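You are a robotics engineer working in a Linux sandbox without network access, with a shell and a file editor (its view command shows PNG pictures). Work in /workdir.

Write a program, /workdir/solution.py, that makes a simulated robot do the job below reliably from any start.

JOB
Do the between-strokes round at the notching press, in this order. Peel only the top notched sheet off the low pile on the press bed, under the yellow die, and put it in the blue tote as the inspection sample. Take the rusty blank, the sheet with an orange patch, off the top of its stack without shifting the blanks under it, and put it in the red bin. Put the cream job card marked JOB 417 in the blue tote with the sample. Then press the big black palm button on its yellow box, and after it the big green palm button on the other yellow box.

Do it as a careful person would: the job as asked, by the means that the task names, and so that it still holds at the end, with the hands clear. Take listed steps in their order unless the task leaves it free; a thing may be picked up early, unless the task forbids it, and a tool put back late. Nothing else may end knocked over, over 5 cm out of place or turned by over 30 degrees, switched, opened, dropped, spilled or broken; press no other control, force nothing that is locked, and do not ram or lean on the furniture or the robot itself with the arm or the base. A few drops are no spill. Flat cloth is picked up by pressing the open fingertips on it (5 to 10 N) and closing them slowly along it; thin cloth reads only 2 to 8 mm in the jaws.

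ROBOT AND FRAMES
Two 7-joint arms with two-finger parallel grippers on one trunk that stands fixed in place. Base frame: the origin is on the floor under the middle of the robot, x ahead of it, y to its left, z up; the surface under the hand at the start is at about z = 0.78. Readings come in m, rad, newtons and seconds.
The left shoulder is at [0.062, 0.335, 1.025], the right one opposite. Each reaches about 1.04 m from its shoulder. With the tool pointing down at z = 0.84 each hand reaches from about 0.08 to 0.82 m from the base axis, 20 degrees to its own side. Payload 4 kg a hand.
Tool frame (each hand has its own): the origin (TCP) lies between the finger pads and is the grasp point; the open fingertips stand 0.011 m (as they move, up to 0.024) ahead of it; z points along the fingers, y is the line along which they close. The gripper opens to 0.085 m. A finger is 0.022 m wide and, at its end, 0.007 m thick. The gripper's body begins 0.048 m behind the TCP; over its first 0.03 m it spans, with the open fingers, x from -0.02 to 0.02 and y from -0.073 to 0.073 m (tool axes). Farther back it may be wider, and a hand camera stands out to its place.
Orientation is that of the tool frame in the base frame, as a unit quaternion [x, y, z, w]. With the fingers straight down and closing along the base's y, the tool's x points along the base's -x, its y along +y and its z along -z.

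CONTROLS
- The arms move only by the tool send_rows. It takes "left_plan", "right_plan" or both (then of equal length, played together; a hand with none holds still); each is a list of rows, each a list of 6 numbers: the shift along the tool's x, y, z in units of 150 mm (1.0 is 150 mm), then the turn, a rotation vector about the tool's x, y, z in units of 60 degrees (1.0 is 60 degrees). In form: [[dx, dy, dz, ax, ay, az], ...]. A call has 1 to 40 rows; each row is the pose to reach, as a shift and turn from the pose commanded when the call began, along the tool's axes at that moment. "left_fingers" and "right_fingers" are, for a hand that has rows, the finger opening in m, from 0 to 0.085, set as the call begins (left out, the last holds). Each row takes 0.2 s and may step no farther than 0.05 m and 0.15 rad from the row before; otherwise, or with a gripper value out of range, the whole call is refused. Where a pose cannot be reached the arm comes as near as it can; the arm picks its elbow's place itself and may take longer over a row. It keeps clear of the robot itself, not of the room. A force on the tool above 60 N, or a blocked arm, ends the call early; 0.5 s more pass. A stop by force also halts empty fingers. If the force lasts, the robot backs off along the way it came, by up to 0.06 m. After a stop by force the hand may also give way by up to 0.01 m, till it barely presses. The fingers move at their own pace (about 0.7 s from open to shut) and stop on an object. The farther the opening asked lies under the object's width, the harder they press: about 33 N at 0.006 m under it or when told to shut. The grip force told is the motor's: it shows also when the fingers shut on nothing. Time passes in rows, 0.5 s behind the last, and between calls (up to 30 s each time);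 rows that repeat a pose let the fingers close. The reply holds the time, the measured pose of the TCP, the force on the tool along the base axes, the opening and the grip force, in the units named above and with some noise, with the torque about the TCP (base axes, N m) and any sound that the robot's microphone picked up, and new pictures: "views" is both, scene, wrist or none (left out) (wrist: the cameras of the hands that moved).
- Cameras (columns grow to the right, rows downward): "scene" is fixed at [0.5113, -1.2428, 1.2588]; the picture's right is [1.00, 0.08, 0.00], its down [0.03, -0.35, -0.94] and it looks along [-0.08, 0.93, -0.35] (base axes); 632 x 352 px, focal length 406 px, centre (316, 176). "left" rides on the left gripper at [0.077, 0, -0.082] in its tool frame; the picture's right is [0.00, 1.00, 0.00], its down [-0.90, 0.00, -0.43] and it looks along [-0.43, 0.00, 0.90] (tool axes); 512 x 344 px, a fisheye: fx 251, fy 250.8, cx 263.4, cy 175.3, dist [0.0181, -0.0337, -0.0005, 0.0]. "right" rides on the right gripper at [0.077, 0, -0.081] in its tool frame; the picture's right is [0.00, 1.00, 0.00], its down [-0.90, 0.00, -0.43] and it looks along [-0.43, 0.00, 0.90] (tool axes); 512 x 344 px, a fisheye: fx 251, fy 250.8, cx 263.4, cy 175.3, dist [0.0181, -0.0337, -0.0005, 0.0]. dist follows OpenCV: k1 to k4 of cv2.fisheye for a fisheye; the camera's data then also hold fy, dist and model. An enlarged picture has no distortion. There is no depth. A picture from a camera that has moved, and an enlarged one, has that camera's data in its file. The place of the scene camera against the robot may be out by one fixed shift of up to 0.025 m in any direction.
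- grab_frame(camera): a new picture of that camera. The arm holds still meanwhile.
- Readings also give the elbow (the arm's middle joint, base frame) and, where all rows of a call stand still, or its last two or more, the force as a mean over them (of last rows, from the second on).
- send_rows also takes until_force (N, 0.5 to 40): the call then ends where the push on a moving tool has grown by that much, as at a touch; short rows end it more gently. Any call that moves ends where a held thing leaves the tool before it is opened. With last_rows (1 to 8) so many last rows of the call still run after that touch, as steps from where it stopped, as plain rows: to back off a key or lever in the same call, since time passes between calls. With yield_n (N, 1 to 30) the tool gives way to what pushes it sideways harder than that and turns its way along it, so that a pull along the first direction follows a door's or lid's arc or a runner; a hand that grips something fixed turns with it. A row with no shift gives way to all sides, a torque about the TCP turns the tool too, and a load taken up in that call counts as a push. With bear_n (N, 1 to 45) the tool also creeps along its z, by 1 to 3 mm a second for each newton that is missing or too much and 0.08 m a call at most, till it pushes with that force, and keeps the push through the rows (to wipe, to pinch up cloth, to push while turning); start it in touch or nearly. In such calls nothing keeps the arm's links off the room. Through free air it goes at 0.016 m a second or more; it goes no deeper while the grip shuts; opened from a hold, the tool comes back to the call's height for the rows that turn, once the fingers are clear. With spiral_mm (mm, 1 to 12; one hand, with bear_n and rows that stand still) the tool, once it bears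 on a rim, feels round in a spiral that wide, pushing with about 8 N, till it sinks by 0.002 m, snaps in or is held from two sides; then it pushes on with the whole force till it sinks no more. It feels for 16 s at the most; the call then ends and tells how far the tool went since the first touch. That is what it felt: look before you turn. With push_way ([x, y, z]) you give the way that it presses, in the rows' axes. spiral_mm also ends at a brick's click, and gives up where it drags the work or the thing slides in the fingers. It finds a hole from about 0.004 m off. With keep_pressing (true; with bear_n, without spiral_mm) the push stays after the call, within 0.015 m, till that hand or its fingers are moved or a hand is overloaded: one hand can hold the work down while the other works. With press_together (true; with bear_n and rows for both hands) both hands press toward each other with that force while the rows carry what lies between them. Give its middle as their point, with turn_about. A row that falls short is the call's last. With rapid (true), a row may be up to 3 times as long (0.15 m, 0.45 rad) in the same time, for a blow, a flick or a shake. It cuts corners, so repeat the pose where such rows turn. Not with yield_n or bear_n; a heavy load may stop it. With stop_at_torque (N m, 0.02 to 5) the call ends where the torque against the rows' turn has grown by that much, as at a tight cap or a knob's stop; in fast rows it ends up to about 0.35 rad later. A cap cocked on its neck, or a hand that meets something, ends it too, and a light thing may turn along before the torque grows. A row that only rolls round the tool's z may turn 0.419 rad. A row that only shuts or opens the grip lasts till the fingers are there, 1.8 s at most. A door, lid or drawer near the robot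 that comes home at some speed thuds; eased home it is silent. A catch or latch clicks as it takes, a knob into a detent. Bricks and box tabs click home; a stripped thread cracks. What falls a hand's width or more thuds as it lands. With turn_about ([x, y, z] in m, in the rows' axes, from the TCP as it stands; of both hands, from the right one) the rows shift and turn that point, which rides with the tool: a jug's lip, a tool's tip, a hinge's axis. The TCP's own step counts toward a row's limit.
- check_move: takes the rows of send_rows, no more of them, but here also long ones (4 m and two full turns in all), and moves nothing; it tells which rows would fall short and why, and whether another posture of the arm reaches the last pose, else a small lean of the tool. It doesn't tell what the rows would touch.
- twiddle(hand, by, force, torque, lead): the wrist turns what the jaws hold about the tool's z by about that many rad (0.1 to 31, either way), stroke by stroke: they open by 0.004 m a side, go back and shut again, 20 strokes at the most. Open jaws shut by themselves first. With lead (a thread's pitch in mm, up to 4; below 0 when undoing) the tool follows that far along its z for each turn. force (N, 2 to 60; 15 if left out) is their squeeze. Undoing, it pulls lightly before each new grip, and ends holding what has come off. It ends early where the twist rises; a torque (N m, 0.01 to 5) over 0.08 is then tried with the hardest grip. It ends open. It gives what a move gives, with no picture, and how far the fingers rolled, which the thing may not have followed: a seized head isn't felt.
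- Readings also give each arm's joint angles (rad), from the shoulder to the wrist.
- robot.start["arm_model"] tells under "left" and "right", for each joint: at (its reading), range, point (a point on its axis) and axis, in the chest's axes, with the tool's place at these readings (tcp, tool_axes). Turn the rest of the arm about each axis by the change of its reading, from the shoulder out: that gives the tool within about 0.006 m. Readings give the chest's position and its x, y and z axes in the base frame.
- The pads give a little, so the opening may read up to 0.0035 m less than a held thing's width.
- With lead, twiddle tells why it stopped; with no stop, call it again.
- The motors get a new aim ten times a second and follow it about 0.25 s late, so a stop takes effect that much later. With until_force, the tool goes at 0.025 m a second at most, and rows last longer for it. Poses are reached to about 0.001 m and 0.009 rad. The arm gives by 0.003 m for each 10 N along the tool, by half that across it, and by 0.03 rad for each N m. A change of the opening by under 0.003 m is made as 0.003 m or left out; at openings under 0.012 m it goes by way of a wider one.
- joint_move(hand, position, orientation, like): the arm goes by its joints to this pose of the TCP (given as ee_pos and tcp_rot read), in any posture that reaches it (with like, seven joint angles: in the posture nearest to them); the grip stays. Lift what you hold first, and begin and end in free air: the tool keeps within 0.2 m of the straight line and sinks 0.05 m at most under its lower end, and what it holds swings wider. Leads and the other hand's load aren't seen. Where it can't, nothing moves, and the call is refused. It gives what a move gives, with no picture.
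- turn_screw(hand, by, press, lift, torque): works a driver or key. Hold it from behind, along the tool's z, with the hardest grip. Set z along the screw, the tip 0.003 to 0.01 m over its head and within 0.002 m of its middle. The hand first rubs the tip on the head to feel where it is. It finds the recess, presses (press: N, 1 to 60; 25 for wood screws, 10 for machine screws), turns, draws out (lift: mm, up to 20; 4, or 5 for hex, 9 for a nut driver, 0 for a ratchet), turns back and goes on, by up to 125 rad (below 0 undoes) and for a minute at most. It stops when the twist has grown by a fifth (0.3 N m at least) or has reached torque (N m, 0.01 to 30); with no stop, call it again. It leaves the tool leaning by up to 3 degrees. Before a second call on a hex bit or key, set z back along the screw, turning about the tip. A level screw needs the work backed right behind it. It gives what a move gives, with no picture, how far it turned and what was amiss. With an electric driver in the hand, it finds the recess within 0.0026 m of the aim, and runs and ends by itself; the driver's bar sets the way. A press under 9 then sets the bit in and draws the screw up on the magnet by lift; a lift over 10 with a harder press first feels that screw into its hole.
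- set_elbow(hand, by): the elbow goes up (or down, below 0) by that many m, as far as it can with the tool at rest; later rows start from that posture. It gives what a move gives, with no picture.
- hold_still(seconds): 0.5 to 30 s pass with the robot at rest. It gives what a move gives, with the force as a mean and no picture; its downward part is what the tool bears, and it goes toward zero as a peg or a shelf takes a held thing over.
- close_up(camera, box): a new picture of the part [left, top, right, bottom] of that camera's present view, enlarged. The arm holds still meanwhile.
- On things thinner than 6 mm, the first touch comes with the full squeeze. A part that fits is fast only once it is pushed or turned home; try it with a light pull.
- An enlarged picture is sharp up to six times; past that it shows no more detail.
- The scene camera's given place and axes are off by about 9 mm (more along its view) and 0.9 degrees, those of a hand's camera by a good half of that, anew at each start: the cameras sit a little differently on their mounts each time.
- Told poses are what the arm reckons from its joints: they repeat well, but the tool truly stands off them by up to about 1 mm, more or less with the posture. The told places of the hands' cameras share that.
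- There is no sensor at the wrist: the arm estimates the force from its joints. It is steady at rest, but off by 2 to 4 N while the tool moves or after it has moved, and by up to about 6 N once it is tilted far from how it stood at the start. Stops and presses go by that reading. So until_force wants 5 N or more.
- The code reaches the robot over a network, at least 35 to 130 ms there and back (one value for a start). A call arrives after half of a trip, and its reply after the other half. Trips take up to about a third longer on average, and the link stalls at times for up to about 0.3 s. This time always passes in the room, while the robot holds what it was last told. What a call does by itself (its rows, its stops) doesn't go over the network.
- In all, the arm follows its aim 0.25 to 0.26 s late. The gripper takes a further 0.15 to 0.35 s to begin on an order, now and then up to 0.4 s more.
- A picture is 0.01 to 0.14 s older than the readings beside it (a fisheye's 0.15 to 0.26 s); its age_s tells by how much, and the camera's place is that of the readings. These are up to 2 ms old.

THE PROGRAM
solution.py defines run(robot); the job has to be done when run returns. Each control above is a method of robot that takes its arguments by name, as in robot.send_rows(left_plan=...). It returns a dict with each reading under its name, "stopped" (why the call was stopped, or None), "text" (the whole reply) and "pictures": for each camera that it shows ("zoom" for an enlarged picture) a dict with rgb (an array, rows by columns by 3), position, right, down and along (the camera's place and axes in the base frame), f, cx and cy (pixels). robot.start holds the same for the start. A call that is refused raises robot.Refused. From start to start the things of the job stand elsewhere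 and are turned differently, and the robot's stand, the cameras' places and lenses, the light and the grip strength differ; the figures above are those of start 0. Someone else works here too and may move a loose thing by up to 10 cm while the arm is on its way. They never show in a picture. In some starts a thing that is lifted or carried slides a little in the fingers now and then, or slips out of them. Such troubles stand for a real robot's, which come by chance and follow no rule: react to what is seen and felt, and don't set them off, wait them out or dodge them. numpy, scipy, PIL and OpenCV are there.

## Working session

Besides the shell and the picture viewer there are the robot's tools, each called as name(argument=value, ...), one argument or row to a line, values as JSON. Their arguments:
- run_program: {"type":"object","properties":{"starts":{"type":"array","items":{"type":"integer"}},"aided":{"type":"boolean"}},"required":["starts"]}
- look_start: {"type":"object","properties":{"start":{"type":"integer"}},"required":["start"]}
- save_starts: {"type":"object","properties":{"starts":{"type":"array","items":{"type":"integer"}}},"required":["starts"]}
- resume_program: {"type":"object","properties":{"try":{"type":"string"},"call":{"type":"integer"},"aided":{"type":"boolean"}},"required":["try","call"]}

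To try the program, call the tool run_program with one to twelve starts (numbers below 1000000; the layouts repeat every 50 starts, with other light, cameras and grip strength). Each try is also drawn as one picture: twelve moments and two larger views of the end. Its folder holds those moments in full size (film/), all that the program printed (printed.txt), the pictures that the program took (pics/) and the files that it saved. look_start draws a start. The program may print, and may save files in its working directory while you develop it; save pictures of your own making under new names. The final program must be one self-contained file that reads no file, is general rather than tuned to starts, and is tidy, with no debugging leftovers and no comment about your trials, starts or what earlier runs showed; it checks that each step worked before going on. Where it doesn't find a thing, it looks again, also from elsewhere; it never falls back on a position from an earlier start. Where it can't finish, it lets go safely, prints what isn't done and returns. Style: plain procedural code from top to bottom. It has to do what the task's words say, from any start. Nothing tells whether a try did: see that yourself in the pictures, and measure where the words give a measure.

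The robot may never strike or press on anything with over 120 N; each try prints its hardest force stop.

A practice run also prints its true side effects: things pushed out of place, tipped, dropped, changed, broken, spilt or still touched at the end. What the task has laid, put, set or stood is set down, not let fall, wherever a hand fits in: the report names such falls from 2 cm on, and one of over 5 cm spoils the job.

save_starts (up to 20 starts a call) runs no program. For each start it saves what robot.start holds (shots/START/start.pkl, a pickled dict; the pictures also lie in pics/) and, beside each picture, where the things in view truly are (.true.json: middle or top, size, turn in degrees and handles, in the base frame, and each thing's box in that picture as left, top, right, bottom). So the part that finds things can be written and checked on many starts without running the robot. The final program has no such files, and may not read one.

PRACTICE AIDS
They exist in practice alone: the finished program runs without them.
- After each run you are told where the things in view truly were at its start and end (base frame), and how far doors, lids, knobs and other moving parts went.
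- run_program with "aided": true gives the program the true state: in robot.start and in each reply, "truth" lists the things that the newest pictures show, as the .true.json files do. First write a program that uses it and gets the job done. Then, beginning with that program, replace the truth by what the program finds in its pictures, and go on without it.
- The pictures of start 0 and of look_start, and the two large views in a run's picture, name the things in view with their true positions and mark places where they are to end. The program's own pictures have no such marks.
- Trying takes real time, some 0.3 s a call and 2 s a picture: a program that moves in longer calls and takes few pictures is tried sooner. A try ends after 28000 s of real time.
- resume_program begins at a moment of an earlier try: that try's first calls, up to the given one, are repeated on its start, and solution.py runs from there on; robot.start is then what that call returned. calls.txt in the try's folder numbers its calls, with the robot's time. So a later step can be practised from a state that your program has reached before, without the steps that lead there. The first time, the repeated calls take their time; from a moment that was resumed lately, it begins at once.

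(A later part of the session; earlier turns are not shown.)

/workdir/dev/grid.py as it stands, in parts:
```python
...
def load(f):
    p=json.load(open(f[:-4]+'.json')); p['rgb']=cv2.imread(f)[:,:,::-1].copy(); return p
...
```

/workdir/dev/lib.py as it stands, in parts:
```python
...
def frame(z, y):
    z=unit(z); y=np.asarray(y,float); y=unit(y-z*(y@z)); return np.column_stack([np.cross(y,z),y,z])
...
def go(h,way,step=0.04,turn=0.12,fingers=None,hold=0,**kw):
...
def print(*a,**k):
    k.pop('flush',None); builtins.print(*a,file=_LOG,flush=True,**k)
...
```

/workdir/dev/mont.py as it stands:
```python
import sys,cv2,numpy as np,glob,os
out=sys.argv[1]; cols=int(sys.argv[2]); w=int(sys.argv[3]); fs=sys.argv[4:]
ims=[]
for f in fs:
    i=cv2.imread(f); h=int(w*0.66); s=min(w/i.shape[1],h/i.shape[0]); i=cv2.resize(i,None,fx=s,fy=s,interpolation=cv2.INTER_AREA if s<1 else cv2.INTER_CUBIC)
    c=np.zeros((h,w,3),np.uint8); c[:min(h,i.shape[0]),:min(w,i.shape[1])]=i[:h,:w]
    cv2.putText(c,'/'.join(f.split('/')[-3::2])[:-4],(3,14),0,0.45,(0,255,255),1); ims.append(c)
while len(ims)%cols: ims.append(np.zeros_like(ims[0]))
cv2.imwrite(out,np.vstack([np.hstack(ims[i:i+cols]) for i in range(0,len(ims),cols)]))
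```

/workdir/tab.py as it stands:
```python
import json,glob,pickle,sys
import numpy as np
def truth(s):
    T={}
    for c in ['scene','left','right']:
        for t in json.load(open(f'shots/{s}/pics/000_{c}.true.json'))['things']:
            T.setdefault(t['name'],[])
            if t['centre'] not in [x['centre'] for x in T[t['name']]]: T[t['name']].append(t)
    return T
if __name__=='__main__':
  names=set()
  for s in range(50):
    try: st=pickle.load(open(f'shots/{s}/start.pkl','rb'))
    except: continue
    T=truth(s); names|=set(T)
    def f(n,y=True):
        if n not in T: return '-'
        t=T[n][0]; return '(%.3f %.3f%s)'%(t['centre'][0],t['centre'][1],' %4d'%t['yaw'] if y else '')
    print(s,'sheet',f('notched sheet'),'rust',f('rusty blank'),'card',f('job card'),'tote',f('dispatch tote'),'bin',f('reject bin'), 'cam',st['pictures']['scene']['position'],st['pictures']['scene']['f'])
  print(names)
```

View /tmp/m.png

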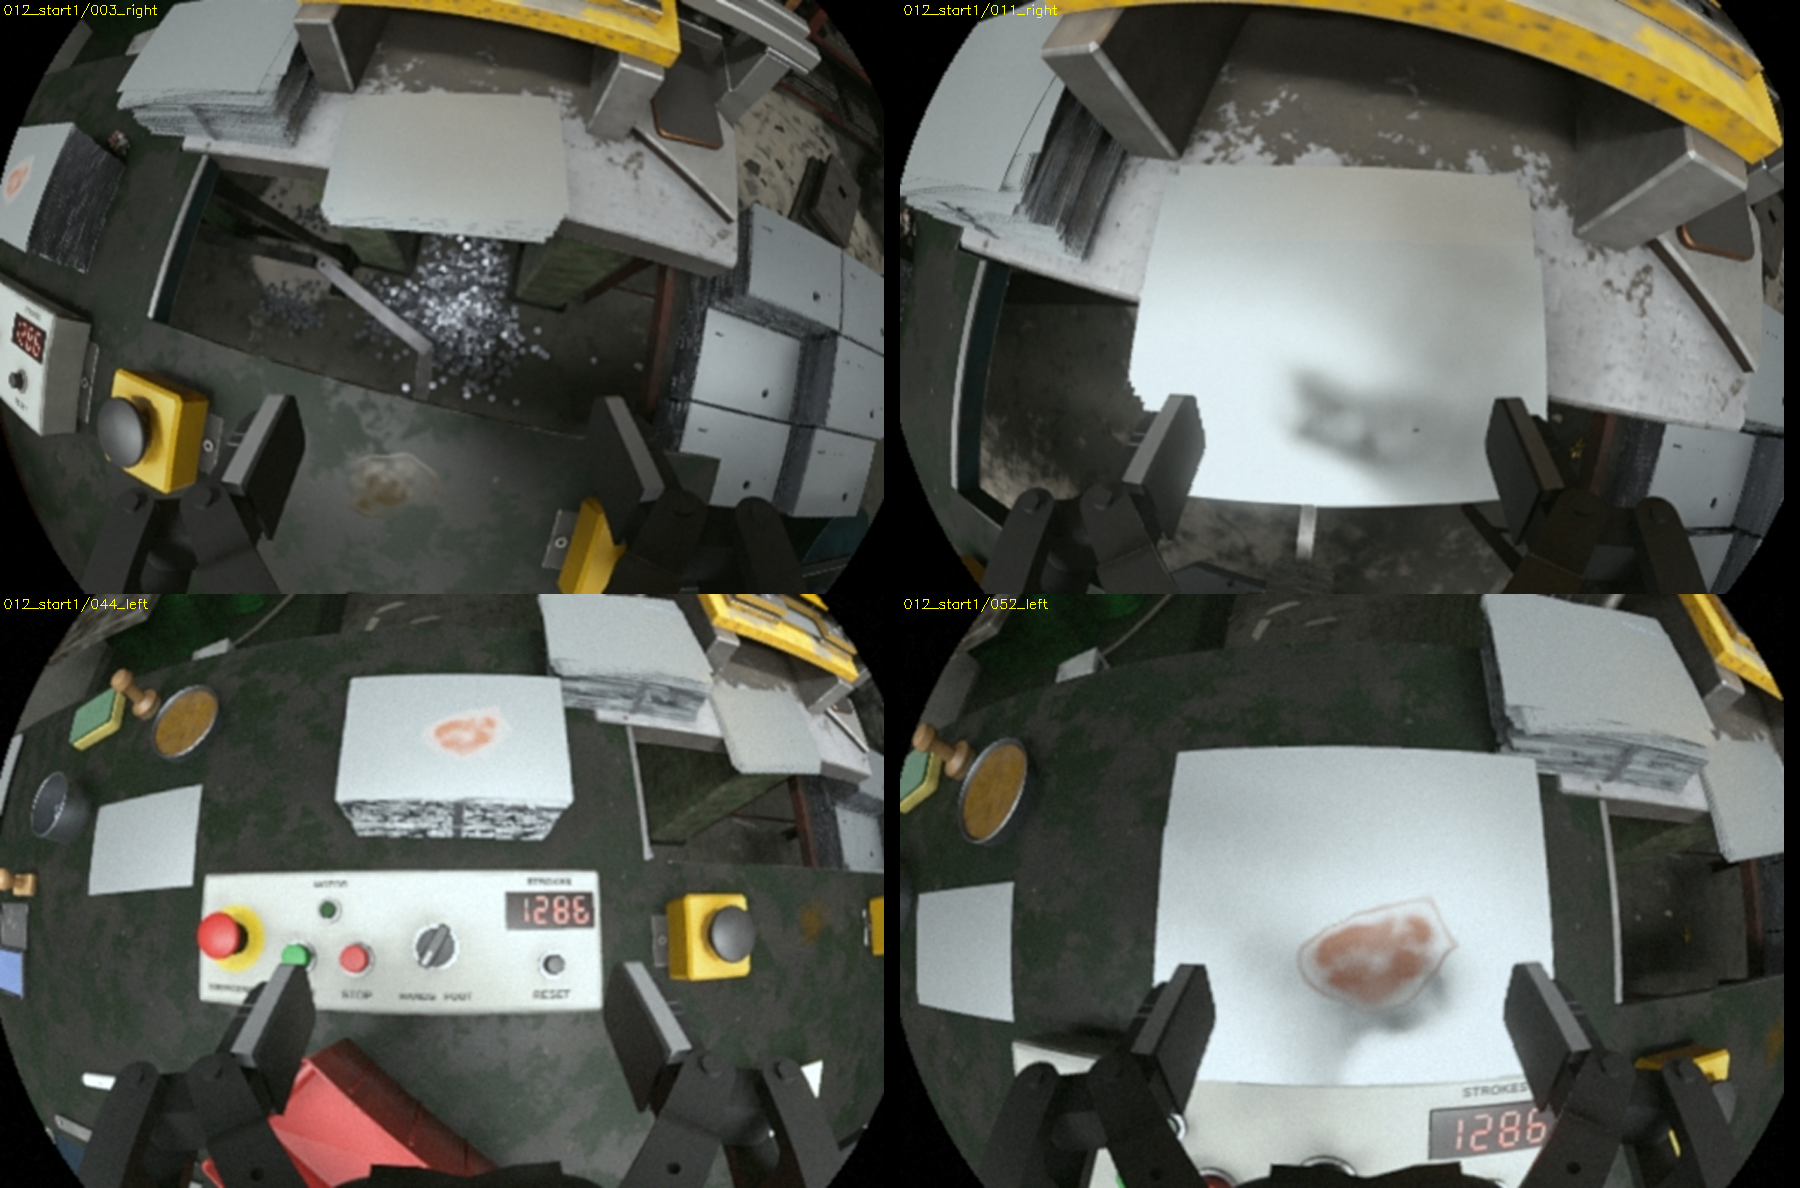

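```bash
mkdir -p /workdir/src; cd /workdir/src; cat > p1.py <<'EOF'
"""The between-strokes round at the notching press.

Each flat thing is slid part way off its support, pinched by its faces, tilted up
about its far edge and set down in its box. Then the two palm buttons are pressed.
Lengths are in metres and angles in degrees; a pose is (position, rotation matrix).
"""
import itertools

import cv2
import numpy as np
from scipy.optimize import least_squares, minimize
from scipy.spatial.transform import Rotation

UP = np.array([0.0, 0.0, 1.0])
SIDE = {"left": 1, "right": -1}
BENCH = 0.78
TRAVEL_HEIGHT = 1.13
BUTTON_TOP = 0.857

# size: long and short side; top: height where it lies; slide: how far it is drawn
# out; depth: how far the pads reach over its edge; pitches: pad slopes for the pinch.
SHEET = dict(name="notched sheet", size=(0.185, 0.12), top=0.787, slide=0.042, depth=0.031,
             press=7, preload=0.007, pitches=(41, 44, 47), hands=("right",))
BLANK = dict(name="rusty blank", size=(0.185, 0.12), top=0.8805, slide=0.037, depth=0.031,
             press=7, preload=0.007, pitches=(41, 44, 47), hands=("left",))
CARD = dict(name="job card", size=(0.127, 0.076), top=0.812, slide=0.017, depth=0.021,
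            press=5, preload=0.002, pitches=(46, 50), hands=("right", "left"))
TOTE = dict(name="blue tote", rim=0.90, outer=(0.297, 0.197), mouth=(0.272, 0.173), floor=(0.27, 0.166))
BIN = dict(name="red bin", rim=0.905, outer=(0.235, 0.15), mouth=(0.22, 0.141), floor=(0.22, 0.136))

# Fixed furniture to keep off, as x and y spans from the black palm button and a z span.
FURNITURE = [
    ((-0.34, 0.07), (-1.2, 1.0), (0.70, BENCH)),     # bench
    ((-0.04, 0.04), (-0.04, 0.04), (BENCH, 0.858)),  # black palm button
    ((-0.04, 0.04), (-0.42, -0.34), (BENCH, 0.858)),  # green palm button
    ((-0.05, 0.05), (0.14, 0.50), (BENCH, 0.84)),    # control box
    ((-0.032, -0.008), (0.163, 0.187), (0.84, 0.857)),  # reset button
    ((-0.023, 0.013), (0.252, 0.288), (0.84, 0.871)),  # mode selector
    ((-0.03, 0.0), (0.32, 0.40), (0.84, 0.857)),     # stop and start buttons
    ((-0.025, 0.025), (0.425, 0.475), (0.84, 0.885)),  # emergency stop
    ((-0.15, -0.06), (-0.91, -0.81), (BENCH, 0.88)),  # mains isolator
    ((0.331, 0.8), (-0.45, 0.05), (0.877, 1.7)),     # die and ram
]
# The robot's own arm columns and mast, in the base frame.
COLUMNS = [((0.0, 0.12), (0.27, 0.39), (0.7, 1.1)), ((0.0, 0.12), (-0.39, -0.27), (0.7, 1.1)),
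           ((-0.15, 0.05), (-0.06, 0.06), (0.7, 1.5))]

state = {}   # the robot, its last reply and the hand cameras' mounts
places = {}  # name -> (position, heading of the long side) as last seen


# ---------------------------------------------------------------- geometry

def heading(angle):
    return np.array([np.cos(np.radians(angle)), np.sin(np.radians(angle)), 0.0])


def turned(axis, angle):
    return Rotation.from_rotvec(np.multiply(axis, np.radians(angle))).as_matrix()


def tilted(angle, tilt):
    """Axes (ahead, left, normal) of a plane that slopes down towards a heading."""
    return turned(UP, angle) @ turned([0, 1, 0], tilt)


def camera_up(angle, pitch):
    """Tool rotation that points along a heading, pitched down, with the camera on top."""
    return tilted(angle, pitch) @ np.array([[0, 0, 1], [0, -1, 0], [1, 0, 0]])


def tip_ahead(opening):
    """How far the fingertips stand ahead of the TCP at this opening."""
    return np.sqrt(0.0575 ** 2 - (opening / 2 - 0.0056) ** 2) - 0.033


def raised(pose, height):
    return pose[0] + height * UP, pose[1]


def between(start, stops, step, turn):
    """Poses from start through the stops, at most step (m) and turn (rad) apart."""
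    poses = []
    for (p, a), (q, b) in zip([start] + stops, stops):
        twist = Rotation.from_matrix(a.T @ b).as_rotvec()
        count = int(np.ceil(max(np.linalg.norm(q - p) / step, np.linalg.norm(twist) / turn, 1)))
        for share in np.arange(1, count + 1) / count:
            poses.append((p + (q - p) * share, a @ Rotation.from_rotvec(twist * share).as_matrix()))
    return poses


# ---------------------------------------------------------------- clearance

def hand_balls(opening):
    """Spheres (x, y, z, radius) in the tool frame that cover the hand and wrist."""
    tip, bend = tip_ahead(opening), 0.8 * (1 - opening / 0.085)
    link = np.array([opening / 2 + 0.0245, tip - 0.051])
    knuckle = np.array([0.0306 + 0.0315 * np.cos(bend) + 0.0038 * np.sin(bend),
                        -0.0835 + 0.0315 * np.sin(bend) - 0.0038 * np.cos(bend)])
    balls = [(0, 0, z, 0.04) for z in (-0.09, -0.115, -0.14)]
    balls += [(0, 0, z, 0.047) for z in (-0.18, -0.22, -0.26, -0.31)]
    balls += [(0.082, 0, -0.088, 0.024), (-0.048, 0, -0.09, 0.026),
              (0.06, 0.027, -0.152, 0.024), (0.06, -0.027, -0.152, 0.024)]
    for sx, sy in itertools.product((-1, 1), repeat=2):
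        balls += [(sx * 0.007, sy * (opening / 2 + 0.004), tip - back, 0.004) for back in (0.004, 0.018, 0.033)]
        balls += [(sx * 0.011, sy * y, z, 0.009) for y, z in (link, (link + knuckle) / 2, knuckle)]
    return np.array(balls)


def obstacles():
    """Blocks (origin, heading, spans) for the furniture and the boxes' walls found so far."""
    blocks = [(np.zeros(3), 0, spans) for spans in COLUMNS]
    if "black" in places:
        blocks += [(places["black"][0] * [1, 1, 0], 0, spans) for spans in FURNITURE]
    for box in (TOTE, BIN):
        if box["name"] in places:
            at, angle = places[box["name"]]
            (a, b), (c, d) = np.divide(box["mouth"], 2), np.divide(box["outer"], 2)
            walls = [((a, c), (-d, d)), ((-c, -a), (-d, d)), ((-c, c), (b, d)), ((-c, c), (-d, -b))]
            blocks += [(at * [1, 1, 0], angle, wall + ((BENCH, box["rim"]),)) for wall in walls]
    return blocks


def clearance(poses, opening):
    """Smallest gap between the hand at these poses and any obstacle."""
    balls = hand_balls(opening)
    points = np.array([p + balls[:, :3] @ rotation.T for p, rotation in poses])
    gap = 1.0
    for origin, angle, spans in obstacles():
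        low, high = np.transpose(spans)
        local = (points - origin) @ turned(UP, angle)
        outside = np.maximum(low - local, local - high)
        distance = np.linalg.norm(np.maximum(outside, 0), axis=2) + np.minimum(outside.max(axis=2), 0)
        gap = min(gap, (distance - balls[:, 3]).min())
    return gap


def crowding(gap):
    """Cost of passing an obstacle this closely."""
    return np.inf if gap < 0.003 else 100 * max(0.012 - gap, 0)


# ---------------------------------------------------------------- arm model

def forward(hand, joints):
    """Tool positions and rotations, joint points and joint axes for a batch of postures."""
    model = state["robot"].start["arm_model"][hand]
    rotation = np.tile(np.eye(3), (len(joints), 1, 1))
    shift = np.tile(state["robot"].start["chest position"], (len(joints), 1))
    points, axes = [], []
    for i, (axis, point) in enumerate(zip(np.array(model["axis"]), np.array(model["point"]))):
        points.append(rotation @ point + shift)
        axes.append(rotation @ axis)
        step = Rotation.from_rotvec(np.outer(joints[:, i] - model["at"][i], axis)).as_matrix()
        shift = shift + np.einsum("nij,nj->ni", rotation, point - step @ point)
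        rotation = rotation @ step
    return (rotation @ model["tcp"] + shift, rotation @ np.transpose(model["tool_axes"]),
            np.stack(points, 1), np.stack(axes, 1))


def joint_limits(hand):
    return np.transpose(state["robot"].start["arm_model"][hand]["range"])


def inverse(hand, joints, pose, rounds):
    """Damped least squares from a batch of postures to a pose; also tells which arrived."""
    for _ in range(rounds):
        tcp, rotation, points, axes = forward(hand, joints)
        twist = Rotation.from_matrix(pose[1] @ rotation.transpose(0, 2, 1)).as_rotvec()
        error = np.hstack([pose[0] - tcp, 0.3 * twist])
        rates = np.concatenate([np.cross(axes, tcp[:, None] - points), 0.3 * axes], axis=2)
        step = rates @ np.linalg.solve(rates.transpose(0, 2, 1) @ rates + 1e-3 * np.eye(6), error[..., None])
        step = step[..., 0] / np.maximum(1, 2 * np.abs(step).max(axis=1))
        joints = np.clip(joints + step, *joint_limits(hand))
    return joints, np.linalg.norm(error, axis=1) < 0.002


def strain(hand, joints):
    """Cost of postures near joint limits, with a straight wrist or with a low or inward elbow."""
    low, high = joint_limits(hand)
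    room = np.minimum(joints - low, high - joints) * [1, 1, 1, 2, 1, 1, 1]
    elbow = forward(hand, joints)[2][:, 3]
    return (10 * (np.maximum(0.5 - room, 0) ** 2).sum(axis=1) + 2 * np.maximum(0.4 - np.abs(joints[:, 5]), 0)
            + 10 * np.maximum(1.27 - elbow[:, 2], 0) + 5 * np.maximum(0.2 - SIDE[hand] * elbow[:, 1], 0)
            + 10 * np.maximum(-0.05 - elbow[:, 0], 0))


def postures(hand, poses):
    """(cost, joints) at the first pose from which the other poses can be followed, cheapest first."""
    now = np.array(state["reply"][hand + "_joint angles"])
    low, high = joint_limits(hand)
    chance = np.random.default_rng(0)
    seeds = np.vstack([now, np.clip(chance.normal(now, 0.8, (30, 7)), low, high), chance.uniform(low, high, (40, 7))])
    first, arrived = inverse(hand, seeds, poses[0], 35)
    first = joints = first[arrived]
    if not len(first):
        return []
    cost = strain(hand, first)
    for stop in between(poses[0], poses[1:], 0.06, 0.25):
        joints, arrived = inverse(hand, joints, stop, 5)
        cost = np.where(arrived, np.maximum(cost, strain(hand, joints)), np.inf)
    cost += 0.25 * np.linalg.norm(first - now, axis=1)
    return [(cost[i], first[i]) for i in np.argsort(cost) if np.isfinite(cost[i])]


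# ---------------------------------------------------------------- motion

def call(control, **arguments):
    state["reply"] = getattr(state["robot"], control)(**arguments)
    return state["reply"]


def tool(hand):
    reply = state["reply"]
    return np.array(reply[hand + "_ee_pos"]), Rotation.from_quat(reply[hand + "_tcp_rot"]).as_matrix()


def opening(hand):
    return state["reply"][hand + "_width"]


def as_rows(start, poses):
    origin, axes = start
    return [np.r_[axes.T @ (p - origin) / 0.15,
                  Rotation.from_matrix(axes.T @ rotation).as_rotvec(degrees=True) / 60].tolist()
            for p, rotation in poses]


def send(hand, stops, step=0.035, settle=1, fingers=None, start=None, **options):
    """Send rows through the stops; start is the commanded pose if the arm is held off it.

    Returns why the robot stopped early, or None.
    """
    start = start or tool(hand)
    poses = between(start, stops, step, 0.11) + [stops[-1]] * settle
    if fingers is not None:
        options[hand + "_fingers"] = float(fingers)
    while poses:
        batch, poses = poses[:26], poses[26:]
        stopped = call("send_rows", **{hand + "_plan": as_rows(start, batch)}, **options)["stopped"]
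        if stopped:
            return stopped
        start = batch[-1]
    return None


def move(hand, stops, **options):
    """Move through free air and make sure of arriving."""
    stopped = send(hand, stops, **options)
    if not stopped and np.linalg.norm(tool(hand)[0] - stops[-1][0]) > 0.0015:
        stopped = send(hand, stops[-1:])
    if stopped or np.linalg.norm(tool(hand)[0] - stops[-1][0]) > 0.006:
        raise RuntimeError(f"the {hand} hand did not arrive ({stopped or 'out of reach'})")


def touch(hand, pose, margin):
    """Go down slowly to a touch within margin of the pose; tell how far above it that was."""
    for _ in range(3):
        if not send(hand, [raised(pose, -margin)], step=0.002, settle=0, until_force=5):
            break
        height = tool(hand)[0][2] - pose[0][2]
        if height < margin:
            return height
    raise RuntimeError(f"the {hand} hand felt no touch where it should")


def swing(hand, poses):
    """Go by the joints to the first pose, in a posture that suits the others as well."""
    now = np.array(state["reply"][hand + "_joint angles"])
    lowest = min(tool(hand)[0][2], poses[0][0][2]) - 0.04
    for _, joints in postures(hand, poses)[:25]:
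        tcp, rotation, _, _ = forward(hand, np.linspace(now, joints, 16))
        if (tcp[:, 2].min() < lowest or rotation[:, 2, 2].max() > -0.3
                or clearance(list(zip(tcp, rotation))[1:], 0.085) < 0.02):
            continue
        try:
            stopped = call("joint_move", hand=hand, position=poses[0][0].tolist(), like=joints.tolist(),
                           orientation=Rotation.from_matrix(poses[0][1]).as_quat().tolist())["stopped"]
        except state["robot"].Refused:
            continue
        if stopped:
            raise RuntimeError(f"the {hand} arm was stopped on its way ({stopped})")
        return True
    return False


def travel(hand, poses):
    """Swing to the first pose, if need be by way of the arm's resting place."""
    if not (swing(hand, poses) or swing(hand, [rest_pose(hand)]) and swing(hand, poses)):
        raise RuntimeError(f"the {hand} arm found no way to its work")


def rest_pose(hand):
    return np.array([0.42, 0.52 * SIDE[hand], 1.17]), camera_up(0, 80)


def overhead(pose):
    """The pose at travelling height and drawn back from the press."""
    return np.array([min(pose[0][0], 0.62), pose[0][1], TRAVEL_HEIGHT]), pose[1]


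def rise(hand):
    """Take the hand up to travelling height."""
    now = tool(hand)
    if now[0][2] < TRAVEL_HEIGHT - 0.02:
        move(hand, [raised(now, 0.03), overhead(now)])


def use_only(hand):
    """Put the other arm to rest."""
    other = "left" if hand == "right" else "right"
    if np.linalg.norm(tool(other)[0] - rest_pose(other)[0]) > 0.03:
        rise(other)
        travel(other, [rest_pose(other)])


EOF
cat > p3.py <<'EOF'
# ---------------------------------------------------------------- taking a flat thing

def facing(flat, angle):
    """The flat's centre, its own heading nearest to angle, and its size along and across that."""
    at, long_side = places[flat["name"]]
    quarters = round((angle - long_side) / 90)
    length, width = flat["size"][::-1] if quarters % 2 else flat["size"]
    return at, long_side + 90 * quarters, length, width


def grip_pose(grip, far_edge, angle, tilt, pitch=None, spare=0.0):
    """Tool pose with the flat tilted up about its far edge and the pads sloping by pitch.

    The near edge rests on the lower pad and the upper fingertip on the flat's face,
    with the jaws spare wider than that.
    """
    pads = tilted(angle, tilt if pitch is None else pitch)
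    skew = np.radians(grip["skew"])
    along, across = pads @ [np.cos(skew), np.sin(skew), 0], pads[:, 2] * grip["roll"]
    gape = 0.0 if pitch is None else grip["depth"] * np.tan(np.radians(pitch - tilt))
    near_edge = far_edge + tilted(angle, tilt) @ [-grip["length"], grip["offset"], 0]
    tip = near_edge + pads @ [grip["depth"] - 0.011 * abs(np.sin(skew)), 0.012 * np.sin(skew), (gape - spare) / 2]
    return tip - along * tip_ahead(gape), np.column_stack([np.cross(across, along), across, along])


def jaw_gape(grip):
    return grip["depth"] * np.tan(np.radians(grip["pitch"])) + 0.008


def view_pose(at, angle):
    return at - 0.136 * heading(angle) + 0.11 * UP, camera_up(angle, 55)


def slide_pose(at, angle, length, width):
    """Pose and opening that put both fingertips on the flat, well over its support."""
    rotation, spread = camera_up(angle, 55), min(0.085, width - 0.045)
    spot = at + (0.008 if length < 0.1 else -0.003) * heading(angle)
    return (spot - rotation @ [-0.011, 0, tip_ahead(spread)], rotation), spread


def pinch_way(grip, at, angle):
    """Poses from the side of the overhanging flat to the pinch."""
    pinch = grip_pose(grip, at + heading(angle) * grip["length"] / 2, angle, 0, grip["pitch"], 0.008)
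    back = pinch[0] - 0.035 * pinch[1][:, 2] + 0.012 * UP
    return [(back + 0.07 * UP, pinch[1]), (back, pinch[1]), raised(pinch, 0.006), pinch]


def plan_grip(flat, hands, angles, remaining):
    """Choose hand, edge and hand attitude for a flat that has yet to be slid by remaining."""
    options = []
    for wanted in angles:
        at, angle, length, width = facing(flat, wanted)
        view, (slide, spread) = view_pose(at, angle), slide_pose(at, angle, length, width)
        back = -remaining * heading(angle)
        if clearance([view, slide, (slide[0] + back, slide[1])], spread) < 0.003:
            continue
        choices = []
        for pitch, skew, offset, roll in itertools.product(
                flat["pitches"], (0, -20, 20, -40, 40), (0, -0.08, 0.08, -0.15, 0.15), (1, -1)):
            if skew * roll >= 0:
                grip = dict(pitch=pitch, skew=skew, offset=offset * width, roll=roll,
                            length=length, width=width, depth=flat["depth"], angle=angle)
                choices.append((0.15 * (pitch - flat["pitches"][0]) + 0.05 * abs(skew) + 4 * abs(offset), grip))
        best = {}
        for cost, grip in sorted(choices, key=lambda choice: choice[0]):
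            if cost < best.get(grip["roll"], [np.inf])[0]:
                way = pinch_way(grip, at + back, angle)
                cost += crowding(clearance(between(view, way, 0.02, 0.2), jaw_gape(grip)))
                if cost < best.get(grip["roll"], [np.inf])[0]:
                    best[grip["roll"]] = cost, grip, [overhead(view), view, slide, view] + way
        for (cost, grip, way), hand in itertools.product(best.values(), hands):
            arm = postures(hand, way)
            if arm:
                options.append((cost + arm[0][0], dict(grip, hand=hand), way))
    return sorted(options, key=lambda option: option[0])


def slide_out(hand, flat, angle, distance):
    """Press the fingertips on the flat and draw it back by distance."""
    at, angle, length, width = facing(flat, angle)
    pose, spread = slide_pose(at, angle, length, width)
    back = -heading(angle)
    move(hand, [(pose[0] + 0.03 * back + 0.04 * UP, pose[1]), raised(pose, 0.01)], fingers=spread, settle=2)
    touch(hand, pose, 0.007)
    push = dict(bear_n=flat["press"], push_way=(pose[1].T @ -UP).tolist(), settle=2)
    send(hand, [(tool(hand)[0], pose[1])], **push)
    send(hand, [(tool(hand)[0] + (distance + 0.003) * back, pose[1])], step=0.004, **push)
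    send(hand, [(tool(hand)[0] + 0.025 * UP, pose[1])], step=0.015, settle=0)


def pinch_up(hand, flat, grip):
    """Close the jaws on the overhanging edge and tilt the flat up into them."""
    at, angle, length, _ = facing(flat, grip["angle"])
    way = pinch_way(grip, at, angle)
    move(hand, way[:2], fingers=jaw_gape(grip), settle=0)
    move(hand, way[2:3], step=0.01)
    # The upper fingertip holds the flat down, or the closing jaws would squirt it away.
    sink = touch(hand, way[3], 0.007) - flat["preload"]
    pressed = raised(way[3], sink)
    send(hand, [pressed], settle=2)
    send(hand, [pressed], start=pressed, fingers=0, settle=2)
    arc = []
    for share in np.arange(1, 17) / 16:
        far_edge = at + heading(angle) * (length / 2 + 0.004 * share) + sink * (1 - share) * UP
        arc.append(grip_pose(grip, far_edge, angle, grip["pitch"] * share, grip["pitch"]))
    send(hand, arc, start=pressed)


def holding(hand):
    return 0.0003 < opening(hand) < 0.005


def take(flat, box):
    """Get the flat into a hand, at travelling height; returns the grip."""
    at, long_side = places[flat["name"]]
    angles = (0, 90, 180, 270) if flat is CARD else (0,)
    options = plan_grip(flat, flat["hands"], angles, flat["slide"])
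    options = [(cost + min([np.inf] + [p[0] for p in plan_placing(grip, box)]), grip, way) for cost, grip, way in options[:4]]
    if not options:
        raise RuntimeError(f"there is no room to take the {flat['name']}")
    _, grip, way = min(options, key=lambda option: option[0])
    hand = grip["hand"]
    note("GRIP", grip, [round(o[0], 2) for o in options])
    use_only(hand)
    rise(hand)
    travel(hand, way)
    move(hand, [way[1]], fingers=0.085)
    find_flat(hand, flat, first=True)
    at, angle, length, _ = facing(flat, grip["angle"])
    view = view_pose(at, angle)
    goal = at - flat["slide"] * heading(angle)
    for _ in range(4):
        remaining = (places[flat["name"]][0] - goal) @ heading(angle)
        if remaining < 0.005:
            break
        slide_out(hand, flat, angle, remaining)
        move(hand, [view], fingers=0.085)
        find_flat(hand, flat, first=False)
    pinch_up(hand, flat, grip)
    if not holding(hand):
        raise RuntimeError("not held")
    now = tool(hand)
    back = -heading(angle) * (0.05 if flat is SHEET else 0)
    move(hand, [raised(now, 0.02), (now[0] + back + 0.05 * UP, now[1])])
    rise(hand)
    return grip


# ---------------------------------------------------------------- setting it down

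def placing_way(grip, box, quarter, tilt):
    """Poses from above the box to the flat's far edge on its floor, and the way out."""
    at, long_side = places[box["name"]]
    angle = long_side + 90 * quarter
    reach = min(box["floor"][quarter % 2] / 2 - 0.007, grip["length"] / 2 + 0.05)
    far_edge = at * [1, 1, 0] + (BENCH + 0.004) * UP + reach * heading(angle)
    entry = far_edge - min(0.035, reach) * heading(angle)
    steep = max(tilt, 80)
    above, down = grip_pose(grip, entry, angle, steep), grip_pose(grip, far_edge, angle, tilt)
    out = down[0] - (grip["depth"] + 0.015) * tilted(angle, tilt)[:, 0], down[1]
    return [raised(above, 1.17 - above[0][2]), raised(above, box["rim"] - BENCH + 0.015), raised(above, 0.03),
            raised(down, 0.012), down, out, raised(out, 0.1)]


def plan_placing(grip, box):
    """(cost, grip as the flat will lie, side of the box, tilt), cheapest first."""
    flipped = dict(grip, roll=-grip["roll"], skew=-grip["skew"], offset=-grip["offset"])
    options = []
    for quarter, (extra, held) in itertools.product(range(4), ((0, grip), (1, flipped))):
        along, across = box["floor"][::-1] if quarter % 2 else box["floor"]
        if grip["length"] > along - 0.01 or grip["width"] > across - 0.02:
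            continue
        costs = {}
        for tilt in range(34, 83, 4):
            way = placing_way(held, box, quarter, tilt)
            costs[tilt] = tilt / 40 + crowding(min(clearance(between(way[1], way[2:5], 0.02, 0.1), 0),
                                                   clearance(between(way[4], way[4:], 0.02, 0.1), 0.016)))
        for tilt in sorted(costs, key=costs.get)[:4:3]:
            arm = np.isfinite(costs[tilt]) and postures(grip["hand"], placing_way(held, box, quarter, tilt))
            if arm:
                options.append((costs[tilt] + extra + arm[0][0], held, quarter, tilt))
    return sorted(options, key=lambda option: option[0])


def put(grip, box):
    """Stand the held flat on the floor of the box, lean it over and let it go."""
    hand = grip["hand"]
    options = plan_placing(grip, box)
    if not options:
        raise RuntimeError(f"the {box['name']} is out of reach")
    _, held, quarter, tilt = options[0]
    note("PUT", quarter, tilt, held["roll"] == grip["roll"], [round(o[0], 2) for o in options])
    travel(hand, placing_way(held, box, quarter, tilt))
    find_box(hand, box)
    way = placing_way(held, box, quarter, tilt)
    move(hand, way[1:2])
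    find_box(hand, box)
    way = placing_way(held, box, quarter, tilt)
    move(hand, way[1:4], step=0.02)
    touch(hand, way[4], 0.01)
    find_box(hand, box)
    lift = tool(hand)[0][2] - way[4][0][2]
    send(hand, [tool(hand)], fingers=0.016, settle=3)
    move(hand, [raised(pose, lift) for pose in way[5:]], step=0.015)
    move(hand, [way[0]])
    find_box(hand, box)


# ---------------------------------------------------------------- the palm buttons

def press_button(colour):
    at = places[colour][0]
    hand = "left" if at[1] > 0 else "right"
    use_only(hand)
    rise(hand)
    upright = camera_up(0, 90)
    view = at - 0.05 * heading(0) + 0.14 * UP, upright
    travel(hand, [overhead(view), view, (at, upright)])
    move(hand, [view], fingers=0.085)
    find_button(hand, colour)
    top = places[colour][0] + tip_ahead(0) * UP, upright
    move(hand, [raised(top, 0.06), raised(top, 0.012)], fingers=0, settle=2)
    for force in (15, 25):
        send(hand, [raised(top, -0.04)], step=0.001, settle=0, until_force=force)
        if "click" in state["reply"]["text"]:
            break
    note("BUTTON", tool(hand)[0] - top[0], "click" in state["reply"]["text"])
    send(hand, [raised(top, 0.03)], step=0.02)
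    rise(hand)


def run(robot):
    state.clear()
    places.clear()
    state.update(robot=robot, reply=robot.start, mounts={})
    survey()
    for flat, box in ((SHEET, TOTE), (BLANK, BIN), (CARD, TOTE)):
        put(take(flat, box), box)
    press_button("black")
    press_button("green")
EOF
cat > p2_truth.py <<'EOF'
TRUE = {"blue tote": "dispatch tote", "red bin": "reject bin", "black": "black palm button", "green": "green palm button"}
def from_truth(name, reply):
    ts = [t for t in reply.get("truth", []) if t["name"] == TRUE.get(name, name)]
    if not ts: return False
    t = max(ts, key=lambda t: t["centre"][2]); c = np.array(t["centre"]); yaw = t.get("yaw", 0) + (90 if name == "red bin" else 0)
    if name in ("black", "green"): c[2] = BUTTON_TOP
    if name == "job card": c[2] += 0.001
    if name in places:
        old = places[name]; yaw = old[1] + (yaw - old[1] + 90) % 180 - 90
        if np.linalg.norm(c - old[0]) > 0.003: note("MOVED", name, old, c, yaw)
    places[name] = c, yaw
    return True
def find_flat(hand, flat, first): from_truth(flat["name"], call("grab_frame", camera=hand))
def find_box(hand, box): from_truth(box["name"], call("grab_frame", camera=hand))
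def find_button(hand, colour): from_truth(colour, call("grab_frame", camera=hand))
def survey():
    replies = [state["robot"].start]
    for hand in ("left", "right"):
        s = SIDE[hand]
        for pose in [(np.array([0.42, 0.28 * s, 1.12]), camera_up(90 * s, 85)), (np.array([0.47, 0.22 * s, 1.17]), camera_up(0, 62)),
                     (np.array([0.42, 0.40 * s, 1.10]), camera_up(-80 * s, 85)), rest_pose(hand)]:
            travel(hand, [pose]); replies.append(call("grab_frame", camera=hand))
    for name in ["blue tote", "red bin", "black", "green", "job card", "notched sheet", "rusty blank"]:
        for r in replies: from_truth(name, r)
EOF
cat > shim.py <<'EOF'


import builtins as _b, json as _json, sys as _sys
np.set_printoptions(precision=4, suppress=True, linewidth=200)
_LOG = open("log.txt", "w")
def note(*a): _b.print(*a, file=_LOG, flush=True)
_call = call
_N = [0]; _TRUTH = {}; _LAST = {}
def call(control, **a):
    f = _sys._getframe(1); chain = []
    while f and f.f_code.co_name != "run": chain.append(f.f_code.co_name); f = f.f_back
    try: r = _call(control, **a)
    except Exception as e:
        note("   REFUSED", control, str(e)[:200]); raise
    _N[0] += 1
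    h = a.get("hand") or a.get("camera") or ("left" if "left_plan" in a else "right")
    if h not in SIDE: h = "right"
    heard = [l for l in r["text"].split("\n") if l.startswith("heard")]
    note("%3d %5.1f %s %-10s" % (_N[0], r["clock"], h[0], control[:10]), "<".join(chain[:3]), np.array(r[h + "_ee_pos"]), "F", np.array(r[h + "_wrist_force"]), "w", r[h + "_width"], r[h + "_grip_force"],
         np.array(r[h + "_joint angles"]).round(1) if control == "joint_move" else "", (r["stopped"] or "")[:70], *heard)
    if "truth" in r and r.get("pictures"):
        _TRUTH[_N[0]] = dict(who=chain[:3], truth=r["truth"]); _json.dump(_TRUTH, open("truth.json", "w"))
        for n in ("dispatch tote", "reject bin", "job card", "notched sheet", "rusty blank", "sanding block"):
            ts = [t for t in r["truth"] if t["name"] == n]
            if ts:
                t = max(ts, key=lambda t: t["centre"][2])
                if n in _LAST and np.linalg.norm(np.subtract(t["centre"], _LAST[n])) > 0.003: note("      TRUE", n, t["centre"], t["yaw"], "tilt", t["tilt"])
                _LAST[n] = t["centre"]
    return r
EOF
cat > /workdir/dev/offline.py <<'EOF'
import sys,pickle,types,time
sys.path.insert(0,'/workdir')
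from tab import truth
exec(''.join(open('/workdir/src/'+f).read() for f in ['p1.py','p2_truth.py','p3.py']))
note=lambda *a:None
for s in map(int,sys.argv[1:]) if sys.argv[1:] else range(50):
    st=pickle.load(open(f'/workdir/shots/{s}/start.pkl','rb')); state.update(robot=types.SimpleNamespace(start=st),reply=dict(st)); places.clear()
    for h in SIDE: state['reply'][h+'_joint angles']=postures(h,[rest_pose(h)])[0][1]
    T={'truth':[t for v in truth(s).values() for t in v]}
    for n in ["blue tote","red bin","black","green","job card","notched sheet","rusty blank"]: from_truth(n,T)
    if 'black' not in places: places['black']=(places['notched sheet'][0]+[-0.284,0.183,0.07],0)
    out=[]; t0=time.time()
    for flat,box in ((SHEET,TOTE),(BLANK,BIN),(CARD,TOTE)):
        o=plan_grip(flat,flat['hands'],(0,90,180,270) if flat is CARD else (0,),flat['slide'])
        o=[(c+p[0][0],c,g,p[0]) for c,g,w in o[:4] for p in [plan_placing(g,box)] if p]
        if not o: out.append('NONE'); continue
        _,c,g,p=min(o,key=lambda x:x[0])
        out.append('%s%4d p%d s%3d o%3d r%2d c%.1f>t%d f%d c%.1f'%(g['hand'][0],g['angle'],g['pitch'],g['skew'],g['offset']*1000,g['roll'],c,p[3],p[1]['roll']!=g['roll'],p[0]))
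    print('%2d'%s,' | '.join(out),'%.0fs'%(time.time()-t0),flush=True)
EOF
cd /workdir; python3 dev/offline.py 0 1 41 42 49 29
```

```text
 0 r  13 p41 s  0 o  0 r 1 c1.2>t62 f0 c1.9 | l   0 p41 s  0 o-27 r-1 c1.6>t66 f0 c2.4 | r  90 p46 s  0 o  0 r-1 c0.8>t46 f0 c1.8 7s
 1 r  13 p41 s  0 o  0 r 1 c0.8>t62 f0 c1.7 | l   0 p41 s  0 o-27 r-1 c1.7>t66 f0 c2.7 | r  90 p46 s  0 o  0 r-1 c1.5>t46 f0 c1.6 8s
41 NONE | l   0 p41 s  0 o-27 r-1 c1.9>t66 f0 c1.9 | NONE 5s
42 r  13 p41 s  0 o-27 r-1 c1.9>t62 f0 c2.4 | l   0 p41 s  0 o-27 r-1 c1.7>t66 f0 c3.0 | r  90 p46 s  0 o  0 r-1 c1.9>t58 f0 c2.1 8s
49 r  13 p44 s  0 o  0 r 1 c1.3>t70 f0 c2.0 | l   0 p41 s  0 o-27 r-1 c1.6>t66 f0 c2.0 | NONE 7s
29 r  13 p41 s  0 o  0 r-1 c1.1>t62 f0 c1.9 | l   0 p41 s  0 o-27 r-1 c1.7>t66 f0 c3.1 | NONE 7s
```

```bash
cd /workdir; cat > /tmp/t.py <<'EOF'
import sys
src=open('/workdir/dev/offline.py').read().split("for s in map")[0]; exec(src)
s=41
st=pickle.load(open(f'/workdir/shots/{s}/start.pkl','rb')); state.update(robot=types.SimpleNamespace(start=st),reply=dict(st))
T={'truth':[t for v in truth(s).values() for t in v]}
for n in ["blue tote","red bin","black","green","job card","notched sheet","rusty blank"]: from_truth(n,T)
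at,angle,length,width=facing(SHEET,0)
view,(slide,spread)=view_pose(at,angle),slide_pose(at,angle,length,width); back=-0.042*heading(angle)
print([round(clearance([p],spread),4) for p in [view,slide,(slide[0]+back,slide[1])]])
for pitch in (41,44,47):
  for skew in (30,40,50,60,-40,-50,-60):
    o=[]
    for off in (0,-0.015,-0.028,0.028):
        g=dict(pitch=pitch,skew=skew,offset=off,roll=np.sign(skew),length=length,width=width,depth=0.031)
        way=pinch_way(g,at+back,angle)
        o.append([round(1000*clearance([p],jaw_gape(g))) for p in way]+[round(1000*clearance(between(view,way[:1],0.02,0.2),jaw_gape(g)))])
    print(pitch,skew,o)
EOF
python3 /tmp/t.py; python3 dev/mont.py /tmp/m.png 3 632 shots/41/pics/000_scene.png shots/27/pics/000_scene.png shots/49/pics/000_scene.png shots/38/pics/000_scene.png shots/40/pics/000_scene.png shots/41/pics/000_right.png
```

```text
[np.float64(0.0172), np.float64(0.0071), np.float64(0.037)]
41 30 [[11, -14, -27, -27, -7], [14, -15, -30, -30, -5], [17, -15, -27, -27, -3], [5, -22, -27, -30, -10]]
41 40 [[22, -22, -22, -22, -7], [26, -8, -18, -18, -6], [29, 0, -15, -15, -5], [16, -18, -28, -28, -7]]
41 50 [[36, 5, -6, -6, -6], [40, 8, 2, 2, -6], [45, 11, 13, 13, -5], [29, -21, -12, -12, -7]]
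41 60 [[47, 19, 19, 19, -9], [49, 22, 28, 28, -9], [52, 26, 31, 31, -8], [34, 12, 7, 7, -10]]
41 -40 [[-9, -30, -34, -34, -15], [-5, -42, -49, -49, -13], [-2, -39, -50, -50, -12], [-15, -23, -16, -16, -15]]
41 -50 [[-2, -29, -15, -16, -20], [1, -16, -21, -21, -20], [4, -24, -31, -31, -20], [-5, -25, -24, -24, -21]]
41 -60 [[7, -19, -24, -29, -26], [10, -17, -26, -27, -24], [9, -25, -29, -29, -23], [13, -22, -26, -32, -29]]
44 30 [[13, -6, -28, -28, -4], [16, -6, -24, -24, -3], [19, -7, -22, -22, -1], [6, -13, -26, -26, -5]]
44 40 [[24, -14, -16, -16, -3], [27, -6, -13, -13, -2], [30, 5, -10, -10, -1], [17, -14, -22, -22, -5]]
44 50 [[37, 7, -1, -1, -4], [41, 14, 6, 6, -4], [47, 17, 15, 15, -3], [31, -17, -7, -7, -5]]
44 60 [[52, 24, 22, 22, -8], [57, 28, 33, 33, -7], [59, 31, 36, 36, -7], [41, 15, 11, 11, -9]]
44 -40 [[-7, -29, -33, -33, -13], [-4, -36, -46, -46, -11], [-1, -33, -44, -44, -10], [-13, -15, -12, -12, -14]]
44 -50 [[-1, -26, -21, -21, -18], [2, -17, -24, -24, -18], [5, -19, -27, -27, -18], [-4, -18, -23, -23, -19]]
44 -60 [[7, -12, -23, -23, -24], [11, -11, -29, -29, -23], [13, -24, -27, -27, -21], [14, -16, -19, -25, -28]]
47 30 [[16, 2, -21, -21, 1], [19, 2, -18, -18, 2], [22, 2, -15, -15, 3], [9, -3, -26, -28, -1]]
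47 40 [[26, -6, -10, -10, 1], [29, -2, -6, -6, 2], [32, 8, -4, -4, 2], [20, -6, -16, -16, -3]]
47 50 [[39, 10, 5, 5, -3], [42, 21, 10, 10, -2], [48, 24, 19, 19, -2], [32, -9, -1, -1, -3]]
47 60 [[53, 31, 26, 26, -6], [58, 34, 36, 36, -6], [65, 37, 42, 42, -5], [46, 18, 16, 16, -7]]
47 -40 [[-5, -25, -31, -31, -12], [-2, -30, -40, -40, -9], [1, -27, -37, -37, -7], [-11, -12, -18, -18, -13]]
47 -50 [[0, -19, -26, -26, -16], [3, -17, -30, -30, -16], [6, -14, -28, -28, -15], [-3, -10, -22, -22, -16]]
47 -60 [[8, -4, -22, -22, -23], [12, -10, -24, -24, -21], [14, -23, -21, -21, -20], [15, -10, -12, -18, -26]]
```

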